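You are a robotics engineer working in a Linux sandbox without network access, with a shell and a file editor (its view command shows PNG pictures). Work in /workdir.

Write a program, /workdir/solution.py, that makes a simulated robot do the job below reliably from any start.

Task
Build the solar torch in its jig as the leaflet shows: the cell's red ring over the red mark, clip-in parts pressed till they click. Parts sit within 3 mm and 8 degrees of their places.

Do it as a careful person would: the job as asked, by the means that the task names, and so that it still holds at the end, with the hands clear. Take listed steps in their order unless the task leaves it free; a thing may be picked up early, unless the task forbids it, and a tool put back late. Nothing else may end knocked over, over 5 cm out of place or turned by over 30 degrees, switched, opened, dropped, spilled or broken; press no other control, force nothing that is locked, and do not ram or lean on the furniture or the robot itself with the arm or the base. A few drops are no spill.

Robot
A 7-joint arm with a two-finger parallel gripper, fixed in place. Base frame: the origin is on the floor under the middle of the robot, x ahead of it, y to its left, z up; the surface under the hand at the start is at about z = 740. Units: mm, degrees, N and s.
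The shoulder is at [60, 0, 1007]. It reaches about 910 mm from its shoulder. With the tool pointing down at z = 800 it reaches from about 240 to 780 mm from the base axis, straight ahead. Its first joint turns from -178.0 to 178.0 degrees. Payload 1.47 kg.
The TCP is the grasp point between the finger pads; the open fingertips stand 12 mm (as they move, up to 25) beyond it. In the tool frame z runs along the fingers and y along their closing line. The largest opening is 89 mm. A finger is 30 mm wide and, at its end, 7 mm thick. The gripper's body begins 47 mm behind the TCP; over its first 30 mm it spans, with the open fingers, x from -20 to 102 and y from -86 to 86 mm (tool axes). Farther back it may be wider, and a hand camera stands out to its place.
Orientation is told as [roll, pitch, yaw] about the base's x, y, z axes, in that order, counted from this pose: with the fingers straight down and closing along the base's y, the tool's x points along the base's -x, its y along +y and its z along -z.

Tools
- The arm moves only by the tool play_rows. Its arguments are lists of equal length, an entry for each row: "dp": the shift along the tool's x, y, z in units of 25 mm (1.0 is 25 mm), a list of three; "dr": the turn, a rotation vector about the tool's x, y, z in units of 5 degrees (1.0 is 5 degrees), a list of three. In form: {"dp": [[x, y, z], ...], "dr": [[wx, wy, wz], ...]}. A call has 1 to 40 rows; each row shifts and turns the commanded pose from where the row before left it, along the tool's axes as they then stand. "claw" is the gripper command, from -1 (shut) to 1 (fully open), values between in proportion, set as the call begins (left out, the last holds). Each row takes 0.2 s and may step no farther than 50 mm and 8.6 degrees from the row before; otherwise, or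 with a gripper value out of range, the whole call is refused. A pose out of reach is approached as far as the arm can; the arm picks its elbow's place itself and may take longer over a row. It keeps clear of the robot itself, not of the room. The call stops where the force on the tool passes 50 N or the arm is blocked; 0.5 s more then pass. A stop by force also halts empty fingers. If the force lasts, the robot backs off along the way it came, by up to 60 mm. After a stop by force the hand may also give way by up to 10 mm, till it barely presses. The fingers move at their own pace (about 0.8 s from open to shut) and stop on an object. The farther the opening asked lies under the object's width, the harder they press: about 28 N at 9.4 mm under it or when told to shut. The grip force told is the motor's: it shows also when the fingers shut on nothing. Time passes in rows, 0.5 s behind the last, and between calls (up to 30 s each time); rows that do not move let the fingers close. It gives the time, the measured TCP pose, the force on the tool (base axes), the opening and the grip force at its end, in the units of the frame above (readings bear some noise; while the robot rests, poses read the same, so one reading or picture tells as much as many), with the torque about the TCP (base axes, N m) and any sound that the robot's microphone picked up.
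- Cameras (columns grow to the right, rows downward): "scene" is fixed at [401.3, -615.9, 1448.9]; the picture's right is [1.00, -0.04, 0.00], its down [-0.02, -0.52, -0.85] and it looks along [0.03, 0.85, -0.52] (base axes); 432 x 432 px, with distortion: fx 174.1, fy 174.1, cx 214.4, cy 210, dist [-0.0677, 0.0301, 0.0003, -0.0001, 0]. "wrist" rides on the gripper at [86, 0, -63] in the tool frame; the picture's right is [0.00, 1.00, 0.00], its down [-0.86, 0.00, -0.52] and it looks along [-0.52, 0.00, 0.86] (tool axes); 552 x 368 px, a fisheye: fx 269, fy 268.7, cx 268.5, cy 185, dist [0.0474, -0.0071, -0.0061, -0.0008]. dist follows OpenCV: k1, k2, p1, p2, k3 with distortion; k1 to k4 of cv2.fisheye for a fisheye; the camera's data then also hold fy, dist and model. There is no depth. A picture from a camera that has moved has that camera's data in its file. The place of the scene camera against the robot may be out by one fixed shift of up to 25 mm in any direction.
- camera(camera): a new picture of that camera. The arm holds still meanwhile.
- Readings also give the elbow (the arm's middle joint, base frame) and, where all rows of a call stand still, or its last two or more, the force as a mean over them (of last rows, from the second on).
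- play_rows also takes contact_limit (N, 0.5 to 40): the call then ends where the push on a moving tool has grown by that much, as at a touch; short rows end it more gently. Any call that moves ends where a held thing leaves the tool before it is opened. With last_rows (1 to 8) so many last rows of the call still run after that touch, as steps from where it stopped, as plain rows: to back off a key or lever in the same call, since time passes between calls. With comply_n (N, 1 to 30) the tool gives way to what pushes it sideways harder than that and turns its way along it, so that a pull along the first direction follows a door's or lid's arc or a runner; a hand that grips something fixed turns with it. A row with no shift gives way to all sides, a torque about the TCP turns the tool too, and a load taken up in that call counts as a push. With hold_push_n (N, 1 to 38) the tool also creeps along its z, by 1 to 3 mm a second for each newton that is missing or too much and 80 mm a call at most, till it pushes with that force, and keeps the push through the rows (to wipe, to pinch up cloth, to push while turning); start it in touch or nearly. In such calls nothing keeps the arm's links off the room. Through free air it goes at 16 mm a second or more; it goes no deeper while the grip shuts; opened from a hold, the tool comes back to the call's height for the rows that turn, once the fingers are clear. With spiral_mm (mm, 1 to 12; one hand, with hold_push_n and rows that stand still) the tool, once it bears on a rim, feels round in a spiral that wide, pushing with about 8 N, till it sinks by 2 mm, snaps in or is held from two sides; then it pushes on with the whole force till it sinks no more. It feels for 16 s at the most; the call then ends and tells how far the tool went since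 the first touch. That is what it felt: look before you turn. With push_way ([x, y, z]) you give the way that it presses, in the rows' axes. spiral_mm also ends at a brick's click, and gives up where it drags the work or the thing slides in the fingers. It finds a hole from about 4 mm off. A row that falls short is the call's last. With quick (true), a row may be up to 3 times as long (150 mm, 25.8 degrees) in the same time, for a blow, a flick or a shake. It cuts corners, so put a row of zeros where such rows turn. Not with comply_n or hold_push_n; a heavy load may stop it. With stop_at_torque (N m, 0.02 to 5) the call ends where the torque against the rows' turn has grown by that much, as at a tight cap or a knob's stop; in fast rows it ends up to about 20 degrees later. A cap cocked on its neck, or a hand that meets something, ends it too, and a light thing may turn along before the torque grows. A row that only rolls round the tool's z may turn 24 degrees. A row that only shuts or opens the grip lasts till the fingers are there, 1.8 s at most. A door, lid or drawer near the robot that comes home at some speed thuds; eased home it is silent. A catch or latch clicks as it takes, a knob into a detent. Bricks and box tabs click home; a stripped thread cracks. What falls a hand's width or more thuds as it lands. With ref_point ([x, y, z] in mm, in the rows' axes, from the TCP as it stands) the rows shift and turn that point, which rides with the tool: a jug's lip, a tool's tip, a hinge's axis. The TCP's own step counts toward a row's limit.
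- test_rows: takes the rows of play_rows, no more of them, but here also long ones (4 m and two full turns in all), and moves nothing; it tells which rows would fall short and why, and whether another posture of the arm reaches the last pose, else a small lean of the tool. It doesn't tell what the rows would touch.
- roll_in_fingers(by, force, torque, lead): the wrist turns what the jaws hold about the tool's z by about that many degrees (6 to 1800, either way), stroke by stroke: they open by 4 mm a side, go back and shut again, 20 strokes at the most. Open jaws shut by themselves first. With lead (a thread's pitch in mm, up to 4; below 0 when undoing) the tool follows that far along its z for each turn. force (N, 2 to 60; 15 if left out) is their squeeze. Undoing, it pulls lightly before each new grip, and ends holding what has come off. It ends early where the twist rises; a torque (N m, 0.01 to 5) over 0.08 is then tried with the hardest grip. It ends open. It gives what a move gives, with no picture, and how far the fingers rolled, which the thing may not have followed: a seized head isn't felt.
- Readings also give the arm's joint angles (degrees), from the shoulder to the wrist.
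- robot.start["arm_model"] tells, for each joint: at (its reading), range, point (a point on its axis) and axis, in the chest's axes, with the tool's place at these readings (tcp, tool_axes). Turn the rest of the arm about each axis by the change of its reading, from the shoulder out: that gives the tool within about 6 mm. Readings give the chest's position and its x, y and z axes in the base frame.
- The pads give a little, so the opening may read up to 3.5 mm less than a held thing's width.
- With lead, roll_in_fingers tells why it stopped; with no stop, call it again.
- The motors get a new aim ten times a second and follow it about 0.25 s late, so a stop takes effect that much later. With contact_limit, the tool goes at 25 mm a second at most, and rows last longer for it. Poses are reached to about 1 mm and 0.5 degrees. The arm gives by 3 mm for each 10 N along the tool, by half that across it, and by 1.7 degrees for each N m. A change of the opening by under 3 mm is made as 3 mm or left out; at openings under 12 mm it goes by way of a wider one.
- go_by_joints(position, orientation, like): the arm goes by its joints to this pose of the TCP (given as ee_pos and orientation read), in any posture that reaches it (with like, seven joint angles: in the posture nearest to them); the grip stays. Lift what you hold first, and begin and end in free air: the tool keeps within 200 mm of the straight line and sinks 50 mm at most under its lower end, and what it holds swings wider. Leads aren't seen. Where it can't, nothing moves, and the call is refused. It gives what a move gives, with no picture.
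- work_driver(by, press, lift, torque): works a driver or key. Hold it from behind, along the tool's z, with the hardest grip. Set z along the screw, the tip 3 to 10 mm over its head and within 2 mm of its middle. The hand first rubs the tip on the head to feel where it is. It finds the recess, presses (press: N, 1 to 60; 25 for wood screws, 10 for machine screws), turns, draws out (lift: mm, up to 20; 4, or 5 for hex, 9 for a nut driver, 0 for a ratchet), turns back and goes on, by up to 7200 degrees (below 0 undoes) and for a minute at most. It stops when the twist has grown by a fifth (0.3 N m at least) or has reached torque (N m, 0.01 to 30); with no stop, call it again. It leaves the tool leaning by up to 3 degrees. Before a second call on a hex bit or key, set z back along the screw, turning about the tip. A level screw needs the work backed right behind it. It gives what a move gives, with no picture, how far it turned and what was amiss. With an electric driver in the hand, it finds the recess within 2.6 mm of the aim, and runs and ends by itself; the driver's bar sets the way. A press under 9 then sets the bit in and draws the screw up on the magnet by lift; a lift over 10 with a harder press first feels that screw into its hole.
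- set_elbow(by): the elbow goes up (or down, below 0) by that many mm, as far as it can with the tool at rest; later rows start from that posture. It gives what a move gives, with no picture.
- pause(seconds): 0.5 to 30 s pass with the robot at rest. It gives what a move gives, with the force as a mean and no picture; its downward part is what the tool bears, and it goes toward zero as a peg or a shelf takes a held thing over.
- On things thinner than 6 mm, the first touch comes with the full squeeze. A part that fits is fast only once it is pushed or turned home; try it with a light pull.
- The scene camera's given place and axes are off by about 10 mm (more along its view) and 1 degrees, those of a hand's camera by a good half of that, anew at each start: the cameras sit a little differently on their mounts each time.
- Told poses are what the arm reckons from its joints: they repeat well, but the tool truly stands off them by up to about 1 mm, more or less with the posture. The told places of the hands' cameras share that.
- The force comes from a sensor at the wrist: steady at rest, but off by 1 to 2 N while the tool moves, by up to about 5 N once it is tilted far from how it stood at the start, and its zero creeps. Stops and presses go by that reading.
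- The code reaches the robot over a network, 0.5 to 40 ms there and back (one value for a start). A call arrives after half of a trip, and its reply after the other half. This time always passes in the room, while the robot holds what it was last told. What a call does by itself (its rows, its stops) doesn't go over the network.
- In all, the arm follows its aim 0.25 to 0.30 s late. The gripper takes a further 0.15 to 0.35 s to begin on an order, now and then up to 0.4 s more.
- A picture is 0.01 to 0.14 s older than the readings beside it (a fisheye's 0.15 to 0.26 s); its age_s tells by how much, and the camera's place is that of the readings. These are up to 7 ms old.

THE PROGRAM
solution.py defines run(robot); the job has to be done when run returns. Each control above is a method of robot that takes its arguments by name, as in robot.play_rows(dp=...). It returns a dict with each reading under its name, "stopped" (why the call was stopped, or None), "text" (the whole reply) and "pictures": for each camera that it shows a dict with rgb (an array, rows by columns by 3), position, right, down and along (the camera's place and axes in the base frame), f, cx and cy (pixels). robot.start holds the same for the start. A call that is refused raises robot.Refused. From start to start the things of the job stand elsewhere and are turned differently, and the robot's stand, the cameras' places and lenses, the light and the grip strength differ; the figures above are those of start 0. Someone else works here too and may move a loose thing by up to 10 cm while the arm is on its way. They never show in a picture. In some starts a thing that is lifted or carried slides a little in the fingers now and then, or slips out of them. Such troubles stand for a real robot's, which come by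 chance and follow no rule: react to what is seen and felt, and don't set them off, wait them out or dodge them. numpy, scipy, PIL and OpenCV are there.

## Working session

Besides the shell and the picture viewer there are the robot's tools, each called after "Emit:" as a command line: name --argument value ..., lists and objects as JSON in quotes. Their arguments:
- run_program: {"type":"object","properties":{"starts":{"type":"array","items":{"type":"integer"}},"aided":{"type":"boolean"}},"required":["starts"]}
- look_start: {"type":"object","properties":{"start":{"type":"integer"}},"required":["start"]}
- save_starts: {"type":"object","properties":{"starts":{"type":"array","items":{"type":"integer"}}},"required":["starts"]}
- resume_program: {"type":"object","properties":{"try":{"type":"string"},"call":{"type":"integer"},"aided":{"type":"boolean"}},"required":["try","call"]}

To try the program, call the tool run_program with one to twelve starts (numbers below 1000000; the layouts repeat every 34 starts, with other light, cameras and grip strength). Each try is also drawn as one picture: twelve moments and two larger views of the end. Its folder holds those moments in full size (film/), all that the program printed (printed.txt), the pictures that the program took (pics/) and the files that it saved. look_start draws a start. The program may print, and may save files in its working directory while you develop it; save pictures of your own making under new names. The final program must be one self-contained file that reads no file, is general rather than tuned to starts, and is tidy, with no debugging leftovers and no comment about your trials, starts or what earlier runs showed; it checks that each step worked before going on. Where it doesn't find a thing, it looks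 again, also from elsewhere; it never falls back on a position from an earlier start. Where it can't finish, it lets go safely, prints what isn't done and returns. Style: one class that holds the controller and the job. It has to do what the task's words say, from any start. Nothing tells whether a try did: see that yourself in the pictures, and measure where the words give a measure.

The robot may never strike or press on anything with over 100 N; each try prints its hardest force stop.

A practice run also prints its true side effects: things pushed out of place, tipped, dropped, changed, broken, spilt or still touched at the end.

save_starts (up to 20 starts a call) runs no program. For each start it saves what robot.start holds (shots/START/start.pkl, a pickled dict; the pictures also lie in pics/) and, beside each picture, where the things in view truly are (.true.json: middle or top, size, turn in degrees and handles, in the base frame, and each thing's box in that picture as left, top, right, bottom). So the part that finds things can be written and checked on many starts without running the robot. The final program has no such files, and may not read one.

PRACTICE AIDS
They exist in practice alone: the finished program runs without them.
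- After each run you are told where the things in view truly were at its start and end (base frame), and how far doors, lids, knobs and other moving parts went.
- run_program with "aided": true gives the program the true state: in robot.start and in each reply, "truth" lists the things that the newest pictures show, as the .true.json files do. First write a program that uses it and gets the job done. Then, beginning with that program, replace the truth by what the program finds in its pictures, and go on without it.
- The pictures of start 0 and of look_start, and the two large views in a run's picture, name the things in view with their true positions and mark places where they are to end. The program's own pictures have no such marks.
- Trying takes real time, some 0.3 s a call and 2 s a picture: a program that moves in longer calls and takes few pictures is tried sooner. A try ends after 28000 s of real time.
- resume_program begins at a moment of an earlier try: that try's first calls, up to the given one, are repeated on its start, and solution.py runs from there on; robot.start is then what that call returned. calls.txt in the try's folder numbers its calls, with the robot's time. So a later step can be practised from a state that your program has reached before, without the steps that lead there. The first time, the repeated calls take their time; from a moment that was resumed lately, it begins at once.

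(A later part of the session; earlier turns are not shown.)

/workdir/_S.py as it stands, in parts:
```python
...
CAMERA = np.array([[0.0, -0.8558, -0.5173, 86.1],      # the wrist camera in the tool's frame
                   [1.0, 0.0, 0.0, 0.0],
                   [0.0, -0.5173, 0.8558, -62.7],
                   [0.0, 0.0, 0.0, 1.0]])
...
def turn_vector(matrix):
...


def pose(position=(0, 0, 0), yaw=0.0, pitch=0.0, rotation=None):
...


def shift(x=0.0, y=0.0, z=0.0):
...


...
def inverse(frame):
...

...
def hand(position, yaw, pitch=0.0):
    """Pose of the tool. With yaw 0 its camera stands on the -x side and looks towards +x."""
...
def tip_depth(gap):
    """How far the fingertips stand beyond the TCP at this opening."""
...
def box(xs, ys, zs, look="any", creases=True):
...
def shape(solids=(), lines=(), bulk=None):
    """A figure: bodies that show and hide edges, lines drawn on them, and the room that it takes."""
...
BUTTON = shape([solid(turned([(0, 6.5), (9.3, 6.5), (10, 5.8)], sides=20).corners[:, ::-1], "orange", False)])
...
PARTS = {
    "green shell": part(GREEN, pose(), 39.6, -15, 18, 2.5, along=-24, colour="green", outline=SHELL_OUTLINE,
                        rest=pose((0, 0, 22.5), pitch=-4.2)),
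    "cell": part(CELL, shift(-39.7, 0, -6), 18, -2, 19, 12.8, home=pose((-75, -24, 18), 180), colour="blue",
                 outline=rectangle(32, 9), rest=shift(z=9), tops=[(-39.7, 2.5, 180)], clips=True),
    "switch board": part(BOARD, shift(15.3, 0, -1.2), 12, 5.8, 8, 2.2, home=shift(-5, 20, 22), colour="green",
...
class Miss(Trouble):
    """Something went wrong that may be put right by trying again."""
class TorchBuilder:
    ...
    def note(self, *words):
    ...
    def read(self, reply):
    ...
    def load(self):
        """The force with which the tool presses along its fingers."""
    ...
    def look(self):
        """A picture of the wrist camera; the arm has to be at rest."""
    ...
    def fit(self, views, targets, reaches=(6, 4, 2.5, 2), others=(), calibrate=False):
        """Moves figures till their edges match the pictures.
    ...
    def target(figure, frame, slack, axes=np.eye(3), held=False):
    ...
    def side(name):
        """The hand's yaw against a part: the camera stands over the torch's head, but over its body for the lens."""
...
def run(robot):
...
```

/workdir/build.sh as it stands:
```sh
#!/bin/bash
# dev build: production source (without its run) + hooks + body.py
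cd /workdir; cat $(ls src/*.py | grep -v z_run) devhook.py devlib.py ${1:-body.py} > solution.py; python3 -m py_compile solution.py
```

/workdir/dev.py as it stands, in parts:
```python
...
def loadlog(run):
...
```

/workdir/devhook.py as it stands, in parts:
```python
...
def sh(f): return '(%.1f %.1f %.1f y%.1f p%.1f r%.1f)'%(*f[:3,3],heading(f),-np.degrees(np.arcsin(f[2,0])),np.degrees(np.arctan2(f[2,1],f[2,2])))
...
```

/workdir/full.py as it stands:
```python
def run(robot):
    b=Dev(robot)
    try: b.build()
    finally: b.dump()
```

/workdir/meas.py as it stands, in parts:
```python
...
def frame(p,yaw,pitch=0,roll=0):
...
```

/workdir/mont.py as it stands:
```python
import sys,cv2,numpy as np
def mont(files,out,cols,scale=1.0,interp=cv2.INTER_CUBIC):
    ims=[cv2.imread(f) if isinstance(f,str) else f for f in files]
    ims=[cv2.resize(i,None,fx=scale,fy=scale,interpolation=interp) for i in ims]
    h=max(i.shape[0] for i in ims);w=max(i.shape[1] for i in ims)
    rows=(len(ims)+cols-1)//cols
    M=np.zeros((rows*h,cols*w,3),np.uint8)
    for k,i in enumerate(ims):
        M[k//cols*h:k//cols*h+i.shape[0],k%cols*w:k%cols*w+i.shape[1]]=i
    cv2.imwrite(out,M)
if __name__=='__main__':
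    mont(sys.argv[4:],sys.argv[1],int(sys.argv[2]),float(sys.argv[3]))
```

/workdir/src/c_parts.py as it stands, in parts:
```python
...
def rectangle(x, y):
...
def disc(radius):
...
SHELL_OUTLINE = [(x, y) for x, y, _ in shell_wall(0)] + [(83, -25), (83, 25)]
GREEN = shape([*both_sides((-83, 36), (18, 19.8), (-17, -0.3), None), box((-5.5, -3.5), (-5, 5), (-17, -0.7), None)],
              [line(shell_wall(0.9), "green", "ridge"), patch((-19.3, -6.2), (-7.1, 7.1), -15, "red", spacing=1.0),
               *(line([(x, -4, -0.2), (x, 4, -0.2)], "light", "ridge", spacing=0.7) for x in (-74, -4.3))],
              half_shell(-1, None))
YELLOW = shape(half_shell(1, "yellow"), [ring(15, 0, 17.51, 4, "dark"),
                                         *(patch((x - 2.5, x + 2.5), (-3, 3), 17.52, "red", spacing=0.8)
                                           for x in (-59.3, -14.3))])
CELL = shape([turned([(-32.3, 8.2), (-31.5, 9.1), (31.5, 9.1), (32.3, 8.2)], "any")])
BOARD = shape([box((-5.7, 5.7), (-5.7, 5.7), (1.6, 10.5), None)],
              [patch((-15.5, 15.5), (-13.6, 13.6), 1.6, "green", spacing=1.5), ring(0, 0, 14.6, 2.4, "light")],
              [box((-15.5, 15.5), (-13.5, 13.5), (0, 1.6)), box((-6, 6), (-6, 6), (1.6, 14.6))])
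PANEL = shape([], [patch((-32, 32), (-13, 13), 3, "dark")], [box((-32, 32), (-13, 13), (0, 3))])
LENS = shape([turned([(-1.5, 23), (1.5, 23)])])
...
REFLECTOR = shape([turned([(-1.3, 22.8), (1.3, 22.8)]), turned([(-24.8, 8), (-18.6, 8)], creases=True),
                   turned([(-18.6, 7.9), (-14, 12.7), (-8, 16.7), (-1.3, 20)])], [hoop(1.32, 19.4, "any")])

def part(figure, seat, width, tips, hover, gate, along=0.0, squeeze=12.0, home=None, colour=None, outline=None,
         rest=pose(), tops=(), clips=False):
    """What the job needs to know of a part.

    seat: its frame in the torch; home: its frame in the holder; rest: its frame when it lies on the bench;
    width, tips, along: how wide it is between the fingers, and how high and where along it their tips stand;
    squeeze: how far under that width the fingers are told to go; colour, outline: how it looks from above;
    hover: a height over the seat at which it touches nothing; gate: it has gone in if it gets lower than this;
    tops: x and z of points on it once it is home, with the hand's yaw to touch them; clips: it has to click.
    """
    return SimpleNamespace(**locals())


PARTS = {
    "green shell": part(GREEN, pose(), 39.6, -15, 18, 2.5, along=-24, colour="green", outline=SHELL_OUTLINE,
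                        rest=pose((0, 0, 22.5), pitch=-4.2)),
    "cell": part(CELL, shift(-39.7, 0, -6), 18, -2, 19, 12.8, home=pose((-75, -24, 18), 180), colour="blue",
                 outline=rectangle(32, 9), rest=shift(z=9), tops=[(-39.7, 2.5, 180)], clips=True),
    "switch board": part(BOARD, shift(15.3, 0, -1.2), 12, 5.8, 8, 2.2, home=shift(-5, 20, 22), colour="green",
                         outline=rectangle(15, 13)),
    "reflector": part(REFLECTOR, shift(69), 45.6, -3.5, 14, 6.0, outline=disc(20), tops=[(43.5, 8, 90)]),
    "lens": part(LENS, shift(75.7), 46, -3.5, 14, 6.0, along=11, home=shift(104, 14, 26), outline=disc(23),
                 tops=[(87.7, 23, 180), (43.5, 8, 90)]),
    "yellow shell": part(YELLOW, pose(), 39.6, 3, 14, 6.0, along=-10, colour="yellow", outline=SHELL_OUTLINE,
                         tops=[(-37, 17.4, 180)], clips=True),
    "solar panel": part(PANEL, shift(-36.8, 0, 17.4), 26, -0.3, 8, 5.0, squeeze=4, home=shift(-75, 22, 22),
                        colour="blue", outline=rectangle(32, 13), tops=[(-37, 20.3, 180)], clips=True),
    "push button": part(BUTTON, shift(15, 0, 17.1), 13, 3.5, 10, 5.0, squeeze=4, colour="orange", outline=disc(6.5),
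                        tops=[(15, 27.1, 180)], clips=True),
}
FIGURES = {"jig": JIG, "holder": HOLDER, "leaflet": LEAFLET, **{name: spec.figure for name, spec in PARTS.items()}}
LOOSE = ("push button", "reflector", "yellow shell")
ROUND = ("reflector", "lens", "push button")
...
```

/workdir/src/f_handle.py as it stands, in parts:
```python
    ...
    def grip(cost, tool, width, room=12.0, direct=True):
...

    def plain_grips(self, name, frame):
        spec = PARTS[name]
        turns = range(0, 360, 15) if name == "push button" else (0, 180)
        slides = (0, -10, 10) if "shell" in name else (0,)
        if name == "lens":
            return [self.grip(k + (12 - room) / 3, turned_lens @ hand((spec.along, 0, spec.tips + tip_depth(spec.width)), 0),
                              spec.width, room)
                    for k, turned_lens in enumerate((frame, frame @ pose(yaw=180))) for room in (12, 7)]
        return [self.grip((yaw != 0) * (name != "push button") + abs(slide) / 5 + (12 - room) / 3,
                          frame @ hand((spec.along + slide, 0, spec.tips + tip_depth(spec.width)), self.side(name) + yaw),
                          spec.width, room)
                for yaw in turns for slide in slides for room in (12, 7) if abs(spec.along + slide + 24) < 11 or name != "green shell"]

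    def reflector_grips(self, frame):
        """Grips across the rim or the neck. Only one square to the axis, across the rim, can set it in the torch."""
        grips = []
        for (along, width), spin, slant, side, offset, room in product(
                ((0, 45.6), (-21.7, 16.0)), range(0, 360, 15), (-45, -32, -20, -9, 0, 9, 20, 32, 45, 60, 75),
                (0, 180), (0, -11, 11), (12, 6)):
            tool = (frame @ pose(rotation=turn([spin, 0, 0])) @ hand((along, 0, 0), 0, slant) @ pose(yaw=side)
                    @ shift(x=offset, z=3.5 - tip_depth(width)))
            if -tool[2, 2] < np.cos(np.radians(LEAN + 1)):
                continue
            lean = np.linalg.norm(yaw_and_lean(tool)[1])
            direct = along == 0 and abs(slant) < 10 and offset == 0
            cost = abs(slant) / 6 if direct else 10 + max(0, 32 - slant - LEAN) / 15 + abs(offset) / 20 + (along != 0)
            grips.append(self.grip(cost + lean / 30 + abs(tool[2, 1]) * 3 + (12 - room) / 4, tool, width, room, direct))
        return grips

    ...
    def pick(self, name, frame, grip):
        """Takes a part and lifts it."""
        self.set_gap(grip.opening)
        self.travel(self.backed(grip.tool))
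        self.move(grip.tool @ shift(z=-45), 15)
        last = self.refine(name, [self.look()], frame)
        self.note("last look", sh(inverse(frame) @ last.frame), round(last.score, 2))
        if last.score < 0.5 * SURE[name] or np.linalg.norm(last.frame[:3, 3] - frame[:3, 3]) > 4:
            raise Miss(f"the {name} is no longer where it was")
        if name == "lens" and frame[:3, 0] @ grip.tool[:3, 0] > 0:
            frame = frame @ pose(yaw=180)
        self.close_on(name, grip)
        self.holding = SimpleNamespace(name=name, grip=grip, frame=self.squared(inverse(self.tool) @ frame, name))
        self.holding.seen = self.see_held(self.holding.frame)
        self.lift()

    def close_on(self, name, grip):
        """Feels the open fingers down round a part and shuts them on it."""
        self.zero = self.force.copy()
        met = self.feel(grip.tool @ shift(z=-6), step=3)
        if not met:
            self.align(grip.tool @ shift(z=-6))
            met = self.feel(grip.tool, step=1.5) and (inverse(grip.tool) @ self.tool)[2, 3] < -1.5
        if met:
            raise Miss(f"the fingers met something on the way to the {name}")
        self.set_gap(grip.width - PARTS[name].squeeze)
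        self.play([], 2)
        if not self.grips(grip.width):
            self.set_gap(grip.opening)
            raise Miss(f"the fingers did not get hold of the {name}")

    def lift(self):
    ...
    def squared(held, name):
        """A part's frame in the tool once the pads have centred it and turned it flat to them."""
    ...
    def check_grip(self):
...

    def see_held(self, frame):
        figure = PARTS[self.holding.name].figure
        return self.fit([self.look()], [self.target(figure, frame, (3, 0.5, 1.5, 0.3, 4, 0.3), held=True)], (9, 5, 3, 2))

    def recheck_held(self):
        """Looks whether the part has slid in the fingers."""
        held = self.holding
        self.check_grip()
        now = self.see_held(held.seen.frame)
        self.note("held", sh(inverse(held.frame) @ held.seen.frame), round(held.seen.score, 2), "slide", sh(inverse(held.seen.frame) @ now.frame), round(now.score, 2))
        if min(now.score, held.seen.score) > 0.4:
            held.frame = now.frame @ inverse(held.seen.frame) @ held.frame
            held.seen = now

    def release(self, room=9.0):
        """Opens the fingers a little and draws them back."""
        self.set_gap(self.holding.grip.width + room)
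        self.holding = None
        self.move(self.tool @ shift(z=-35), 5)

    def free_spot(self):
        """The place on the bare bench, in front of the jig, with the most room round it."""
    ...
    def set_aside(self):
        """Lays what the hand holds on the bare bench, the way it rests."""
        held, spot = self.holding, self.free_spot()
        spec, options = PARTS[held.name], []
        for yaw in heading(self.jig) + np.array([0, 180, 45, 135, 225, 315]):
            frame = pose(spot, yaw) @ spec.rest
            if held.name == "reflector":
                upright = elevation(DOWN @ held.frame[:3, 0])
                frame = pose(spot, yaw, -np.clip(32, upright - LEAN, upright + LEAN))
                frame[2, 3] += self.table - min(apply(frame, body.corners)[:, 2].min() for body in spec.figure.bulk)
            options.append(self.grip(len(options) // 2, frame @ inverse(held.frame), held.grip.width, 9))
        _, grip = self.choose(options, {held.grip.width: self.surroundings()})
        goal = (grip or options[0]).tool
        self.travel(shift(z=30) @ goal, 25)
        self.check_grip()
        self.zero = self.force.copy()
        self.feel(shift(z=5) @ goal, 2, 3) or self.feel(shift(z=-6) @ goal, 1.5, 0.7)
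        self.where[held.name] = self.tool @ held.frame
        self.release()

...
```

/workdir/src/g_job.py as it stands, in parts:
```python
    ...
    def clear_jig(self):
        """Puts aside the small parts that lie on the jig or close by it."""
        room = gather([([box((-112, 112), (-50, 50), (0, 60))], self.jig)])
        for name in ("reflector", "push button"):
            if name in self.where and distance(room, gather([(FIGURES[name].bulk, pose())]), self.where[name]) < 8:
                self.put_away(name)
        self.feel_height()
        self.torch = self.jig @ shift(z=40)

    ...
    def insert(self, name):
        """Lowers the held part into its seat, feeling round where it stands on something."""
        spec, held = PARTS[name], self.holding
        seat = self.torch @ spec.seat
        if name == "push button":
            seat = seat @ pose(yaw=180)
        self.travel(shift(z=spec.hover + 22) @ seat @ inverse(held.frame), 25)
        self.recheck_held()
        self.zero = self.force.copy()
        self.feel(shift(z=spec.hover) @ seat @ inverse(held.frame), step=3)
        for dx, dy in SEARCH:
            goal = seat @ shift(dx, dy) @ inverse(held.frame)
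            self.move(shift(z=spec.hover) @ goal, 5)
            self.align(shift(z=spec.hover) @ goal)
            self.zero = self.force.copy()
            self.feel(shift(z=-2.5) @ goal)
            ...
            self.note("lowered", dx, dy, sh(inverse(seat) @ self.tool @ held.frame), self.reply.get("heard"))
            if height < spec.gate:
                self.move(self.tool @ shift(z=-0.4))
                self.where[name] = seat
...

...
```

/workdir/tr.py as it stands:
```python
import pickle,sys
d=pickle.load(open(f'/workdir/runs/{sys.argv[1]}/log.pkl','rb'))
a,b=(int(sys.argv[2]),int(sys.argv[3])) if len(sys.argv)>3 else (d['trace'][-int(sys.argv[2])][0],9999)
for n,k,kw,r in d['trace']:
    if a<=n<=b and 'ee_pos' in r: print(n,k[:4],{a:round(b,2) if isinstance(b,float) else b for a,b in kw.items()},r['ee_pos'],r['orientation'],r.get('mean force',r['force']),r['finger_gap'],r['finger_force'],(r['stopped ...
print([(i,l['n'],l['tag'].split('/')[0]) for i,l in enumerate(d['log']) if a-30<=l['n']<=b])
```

View /workdir/v/a.png

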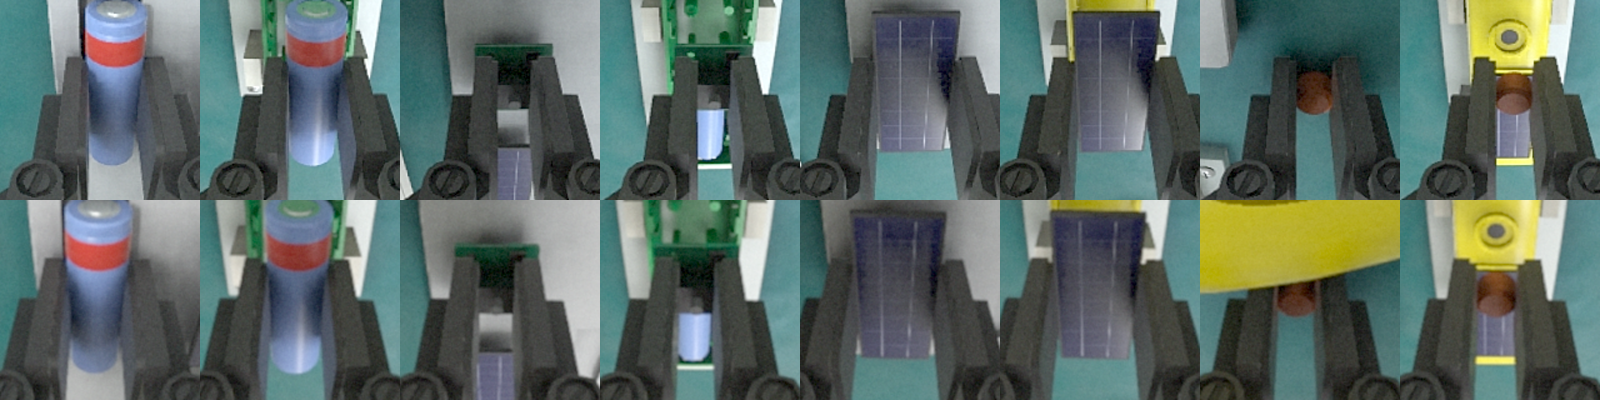

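```bash
cd /workdir; cat > sl.py <<'E'
from dev import *
names={39.6:('green torch shell','yellow torch shell'),18:('torch cell',),12:('switch board',),45.6:('reflector cup','torch lens'),26:('narrow solar panel',),13:('push button',)}
for pre in sys.argv[1:]:
  for r in sorted(glob.glob(f'runs/{pre}*/log.pkl')):
    d=pickle.load(open(r,'rb')); L=[l for l in d['log'] if l['tag'].startswith('see_held')]; o=''
    for a,c in zip(L,L[1:]):
        if 'recheck' not in c['tag']: continue
        P=[]
        for l in (a,c):
            p=l['pic']; R=np.array([p['right'],p['down'],p['along']]).T@CAMERA[:3,:3].T
            t=min((t for t in l['truth'] if t['name'] in sum(names.values(),())),key=lambda t:np.linalg.norm(np.array(t['centre'])-l['pos']-R[:,2]*15))
            P.append(R.T@(np.array(t['centre'])-l['pos']))
        if np.abs(P[1]-P[0]).max()>1.6: o+=f" {t['name'].split()[-1]} {(P[1]-P[0]).round(1)}"
    if o: print(r.split('/')[1],o)
E
python3 sl.py 028 029
cat > t8.py <<'E'
from dev import *
from multiprocessing import Pool
B2=shape([box((-15.5,15.5),(-13.6,13.6),(0,1.6),"any",False)])
def one(run):
    b,vs=loadlog(run); o=run[5:].ljust(12)
    H=[v for v in vs if v.tag.startswith('see_held')]
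    for name,fig,lo,hi in(('switch board',B2,11.5,12.4),('push button',BUTTON,12.5,14)):
        W=[v for v in H if lo<v.gap<hi][-2:]; spec=PARTS[name]
        f=inverse(hand((0,0,spec.tips+tip_depth(spec.width)),180))
        for v in W:
            v.rgb=16*np.sqrt(v.rgb)*1.5
            t=b.fit([v],[b.target(fig,f,(3,0.5,1.5,0.3,4,0.3),held=True)],(9,5,3,2))
            o+=' |%.1f %.1f p%.1f %.2f'%(*(inverse(f)@t.frame)[[0,2],3],-np.degrees(np.arcsin((inverse(f)@t.frame)[2,0])),t.score)
    return o
with Pool(2) as p: print('\n'.join(p.map(one,sorted(glob.glob('runs/02[89]_*')))))
E
python3 t8.py
```

```text
028_start3   |-1.3 0.0 p-2.3 0.65 |-1.3 0.0 p-2.6 0.70 |-0.1 -0.0 p-0.1 0.60 |-0.2 -0.0 p-0.0 0.50
028_start4   |-0.7 0.0 p-1.1 0.40 |-0.9 0.1 p-1.2 0.59 |-0.1 -0.1 p0.0 0.70 |0.7 -0.2 p0.1 0.40
028_start5   |-1.8 0.3 p-1.2 0.65 |-1.8 0.4 p-0.9 0.65 |-1.3 0.3 p-0.2 0.55 |-0.8 0.2 p-0.1 0.40
028_start6   |-1.4 0.2 p-0.9 0.64 |-1.2 0.2 p-1.2 0.70 |-0.0 -0.1 p-0.0 0.45 |0.2 -0.1 p0.0 0.40
028_start7   |-0.2 0.0 p-0.1 0.35 |-0.1 -0.0 p-0.4 0.50 |0.4 -0.3 p-0.0 0.70 |0.8 -0.3 p0.1 0.45
028_start8   |-1.2 0.2 p-0.7 0.50 |-1.2 0.2 p-0.9 0.65 |-0.5 0.1 p-0.1 0.50 |-0.0 0.0 p0.0 0.40
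029_start0  
029_start1   |-1.2 0.0 p-2.2 0.55 |-1.2 0.1 p-2.2 0.50 |-0.7 0.1 p-0.1 0.45 |-0.4 0.1 p-0.0 0.45
029_start10  |-1.4 0.2 p-0.7 0.50 |-1.2 0.1 p-1.2 0.55 |0.6 -0.2 p0.0 0.40 |0.7 -0.2 p0.1 0.40
029_start11  |-1.7 0.3 p-0.6 0.55 |-1.7 0.3 p-0.6 0.55 |-0.4 -0.0 p-0.1 0.70 |-0.2 0.1 p-0.0 0.40
029_start12  |-0.7 0.1 p-0.2 0.50 |0.9 -0.2 p-0.5 0.55 |0.6 -0.2 p0.1 0.60 |2.3 -0.5 p0.3 0.30
029_start13 
029_start14  |-1.9 0.3 p-0.9 0.35 |-0.4 0.0 p-0.4 0.70 |0.5 -0.1 p0.1 0.40 |0.2 -0.0 p0.0 0.35
029_start15  |-1.2 0.1 p-1.2 0.50 |-1.1 0.1 p-1.2 0.60
029_start2   |-0.3 -0.0 p-0.8 0.52 |-0.3 -0.0 p-0.7 0.56 |-1.4 0.3 p-0.3 0.60 |-1.1 0.3 p-0.1 0.40
029_start9   |-1.7 0.3 p-1.0 0.55 |-1.7 0.3 p-1.0 0.58 |0.8 -0.3 p0.1 0.35 |1.0 -0.3 p0.1 0.40
```

```bash
cd /workdir; python3 tr.py 028_start8 43 48 | cut -c1-210; python3 tr.py 029_start12 348 352 | cut -c1-210; python3 - <<'E'
from dev import *
for run,n,name in(('028_start8',47,'green torch shell'),('029_start12',351,'push button')):
    d=pickle.load(open(f'runs/{run}/log.pkl','rb'))
    print([t[3]['text'] for t in d['trace'] if t[0]==n][0][:330])
    for l in d['log']:
        if n-8<l['n']<n+6: print(l['n'],[(t['centre'],t['yaw'],t['tilt']) for t in l['truth'] if t['name']==name])
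E
```

```text
43 play {'claw': -0.38} [467.2, 150.2, 769.7] [0.2, 4.5, -172.9] [-0.04, 0.0, 0.29] 39.6 27.5  
44 play {} [467.2, 150.2, 769.7] [0.2, 4.5, -172.9] [-0.02, -0.02, 0.5] 39.6 28.0  
46 play {} [467.5, 150.4, 794.1] [0.1, 3.9, -172.9] [-0.12, -0.01, -0.15] 39.6 27.8  
47 play {} [510.2, 77.3, 860.0] [-1.4, 1.6, 139.9] [-0.1, 0.1, -0.2] 28.1 0.1 stopped in row 11: the held thing left the tool; the commanded pose is 
48 play {'claw': 1.0} [510.5, 77.2, 860.4] [-1.4, 1.6, 139.7] [-0.07, 0.13, 0.24] 88.7 0.0  
[(5, 13, 'calibrate'), (6, 15, 'calibrate'), (7, 17, 'calibrate'), (8, 19, 'calibrate'), (9, 21, 'overview'), (10, 23, 'overview'), (11, 25, 'overview'), (12, 35, 'view_of'), (13, 39, 'pick'), (14, 45, 'see_hel
348 play {} [-163.5, -614.7, 768.1] [-0.1, 0.1, 75.0] [0.2, 0.62, -0.22] 13.3 15.1  
350 play {} [-164.3, -614.6, 793.2] [-0.1, 0.1, 75.0] [0.33, 0.69, -0.39] 13.3 15.7  
351 play {} [-97.6, -574.0, 860.7] [0.0, 0.2, 45.7] [-0.1, 1.1, -0.2] 9.1 0.0 stopped in row 8: the held thing left the tool; the commanded pose is  thud
352 play {'claw': 1.0} [-97.6, -573.8, 860.5] [-0.1, 0.2, 45.8] [0.28, 0.61, -0.21] 88.9 0.0  
[(59, 334, 'view_of'), (60, 336, 'view_of'), (61, 338, 'view_of'), (62, 342, 'pick'), (63, 349, 'see_held')]
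time: 93.9
ee_pos: [510.2, 77.3, 860.0]
orientation: [-1.4, 1.6, 139.9]
force: [-0.1, 0.1, -0.2]
wrist_torque: [-0.01, 0.0, -0.02]
finger_gap: 28.1
finger_force: 0.1
joint angles: [-8.1, 5.1, 18.1, 130.8, -2.8, 42.3, 52.1]
elbow: [137.0, 5.9, 1294.1]
joints allow a turn about the tool's z of: [120.0, -230.0]
chest position: [-0.
45 [([494.0, 154.0, 751.0], 7.0, 4)]
50 [([555.0, 115.0, 751.0], -10.0, 4)]
52 [([555.0, 115.0, 751.0], -10.0, 4)]
time: 654.0
ee_pos: [-97.6, -574.0, 860.7]
orientation: [0.0, 0.2, 45.7]
force: [-0.1, 1.1, -0.2]
wrist_torque: [-0.15, 0.02, 0.0]
finger_gap: 9.1
finger_force: 0.0
joint angles: [-83.5, 32.6, -26.9, 93.9, 16.8, 57.3, 18.5]
elbow: [58.9, -199.1, 1228.0]
joints allow a turn about the tool's z of: [180.0, -210.0]
chest position: [
349 [([-164.0, -614.0, 746.0], -143.0, 4)]
354 [([-133.0, -592.0, 745.0], -160.0, 0)]
356 [([-133.0, -592.0, 745.0], -160.0, 0)]
```

```bash
cd /workdir; python3 - <<'E'
p='src/c_parts.py'; s=open(p).read()
a=s.index('def part('); b=s.index('FIGURES =')
s=s[:a]+'''def part(figure, seat, width, tips, hover, gate, along=0.0, squeeze=12.0, home=None, colour=None, outline=None,
         rest=pose(), tops=(), clips=False, ledge=None, in_hand=None):
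    """What the job needs to know of a part.

    seat: its frame in the torch; home: its frame in the holder; rest: its frame when it lies on the bench;
    width, tips, along: how wide it is between the fingers, and how high and where along it their tips stand;
    squeeze: how far under that width the fingers are told to go; colour, outline: how it looks from above;
    hover: a height over the seat at which it touches nothing; gate: it has gone in if it gets lower than this,
    or if the fingertips get down to the ledge of the torch; in_hand: how it looks between the fingers;
    tops: x and z of points on it once it is home, with the hand's yaw to touch them; clips: it has to click.
    """
    return SimpleNamespace(**locals())


PARTS = {
    "green shell": part(GREEN, pose(), 39.6, -15, 18, 2.5, along=-24, colour="green", outline=SHELL_OUTLINE,
                        rest=pose((0, 0, 22.5), pitch=-4.2)),
    "cell": part(CELL, shift(-39.7, 0, -6), 18, -2, 19, 8.0, home=pose((-75, -24, 18), 180), colour="blue",
                 outline=rectangle(32, 9), rest=shift(z=9), tops=[(-39.7, 2.5, 180)], clips=True, ledge=3.4),
    "switch board": part(BOARD, shift(15.3, 0, -1.2), 12, 5.8, 8, 2.2, home=shift(-5, 20, 22), colour="green",
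                         outline=rectangle(15, 13), in_hand=BARE_BOARD),
    "reflector": part(REFLECTOR, shift(69.8), 45.6, -3.5, 14, 1.0, outline=disc(20), tops=[(43.5, 8, 90)], ledge=0),
    "lens": part(LENS, shift(76.3), 46, -3.5, 14, 1.0, along=11, home=shift(104, 14, 26), outline=disc(23),
                 tops=[(87.7, 22.2, 180), (43.5, 8, 90)], ledge=0),
    "yellow shell": part(YELLOW, pose(), 39.6, 3, 14, 6.0, along=-10, colour="yellow", outline=SHELL_OUTLINE,
                         tops=[(-37, 17.4, 180)], clips=True),
    "solar panel": part(PANEL, shift(-36.8, 0, 17.4), 26, -0.3, 8, 5.0, squeeze=4, home=shift(-75, 22, 22),
                        colour="blue", outline=rectangle(32, 13), tops=[(-37, 20.3, 180)], clips=True),
    "push button": part(BUTTON, shift(15, 0, 17.1), 13, 3.5, 10, 5.0, squeeze=4, colour="orange", outline=disc(6.5),
                        tops=[(15, 27.1, 180)], clips=True),
}
'''+s[b:]
s=s.replace('''PANEL = shape''','''BARE_BOARD = shape([box((-15.5, 15.5), (-13.6, 13.6), (0, 1.6), "any", False)])
PANEL = shape''')
open(p,'w').write(s)

p='src/f_handle.py'; s=open(p).read()
a=s.index('    def plain_grips'); b=s.index('    def reflector_grips')
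s=s[:a]+'''    def plain_grips(self, name, frame):
        """Upright grips. A button that is taken off-centre has to be laid down and taken again."""
        spec, button = PARTS[name], name == "push button"
        turns = range(0, 360, 15) if button else (0, 180)
        slides = (0, -7, 7, -10.5, 10.5) if button else (0, -10, 10) if "shell" in name else (0,)
        grips = []
        for yaw, slide, room in product(turns, slides, (12, 7)):
            tool = hand((spec.along + slide, 0, spec.tips + tip_depth(spec.width)), self.side(name))
            if name in ROUND:
                tool = pose(yaw=yaw) @ tool
            else:
                tool = tool @ pose(yaw=yaw)
            cost = (yaw != 0 and not button) + abs(slide) / (1 if button else 5) + (12 - room) / 3
            grips.append(self.grip(cost, frame @ tool, spec.width, room, not (button and slide)))
        return grips

'''+s[b:]
a=s.index('        self.close_on(name, grip)\n'); b=s.index('    def close_on')
s=s[:a]+'''        self.close_on(name, grip)
        held = self.holding = SimpleNamespace(name=name, grip=grip, frame=self.squared(inverse(self.tool) @ frame, name))
        held.seen = self.see_held(held.frame)
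        self.note("closed", sh(inverse(held.frame) @ held.seen.frame), round(held.seen.score, 2))
        if held.seen.score < 0.15 or np.linalg.norm(held.seen.frame[:3, 3] - held.frame[:3, 3]) > 5:
            self.release()
            raise Miss(f"the {name} does not sit right in the fingers")
        self.lift()

'''+s[b:]
a=s.index('    def see_held'); b=s.index('    def release')
s=s[:a]+'''    def see_held(self, frame):
        """Fits the held part to a picture in which the shadow of the hand is brightened."""
        spec, view = PARTS[self.holding.name], self.look()
        view.rgb = 24 * np.sqrt(view.rgb)
        target = self.target(spec.in_hand or spec.figure, frame, (3, 0.5, 1.5, 0.3, 4, 0.3), held=True)
        return self.fit([view], [target], (9, 5, 3, 2))

    def recheck_held(self):
        """Looks whether the part has slid in the fingers by more than the camera's own scatter."""
        held = self.holding
        self.check_grip()
        now = self.see_held(held.seen.frame)
        slide = inverse(held.seen.frame) @ now.frame
        self.note("held", sh(inverse(held.frame) @ held.seen.frame), round(held.seen.score, 2), "slide", sh(slide), round(now.score, 2))
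        moved = np.linalg.norm(slide[:3, 3]) > 2 or np.linalg.norm(turn_vector(slide[:3, :3])) > 3.5
        if moved and now.score > max(0.35, 0.8 * held.seen.score):
            held.frame, held.seen = held.frame @ slide, now

'''+s[b:]
s=s.replace('''        """Lays what the hand holds on the bare bench, the way it rests."""
        held, spot = self.holding, self.free_spot()
''','''        """Lays what the hand holds on the bare bench, the way it rests. The lens goes back into its slot."""
        held, spot = self.holding, self.free_spot()
''').replace('''        goal = (grip or options[0]).tool
''','''        goal = held.grip.tool if held.name == "lens" else (grip or options[0]).tool
''')
open(p,'w').write(s)

p='src/g_job.py'; s=open(p).read()
s=s.replace("self.torch = self.jig @ shift(z=40)","self.torch = self.jig @ shift(-0.8, 0, 40)")
s=s.replace('''            if height < spec.gate:
''','''            tips = self.tool[2, 3] - tip_depth(self.gap) - self.torch[2, 3]
            if height < spec.gate or (spec.ledge is not None and tips < spec.ledge + 1.4):
''')
open(p,'w').write(s)
E
./build.sh full.py
```

```text
(no output)
```

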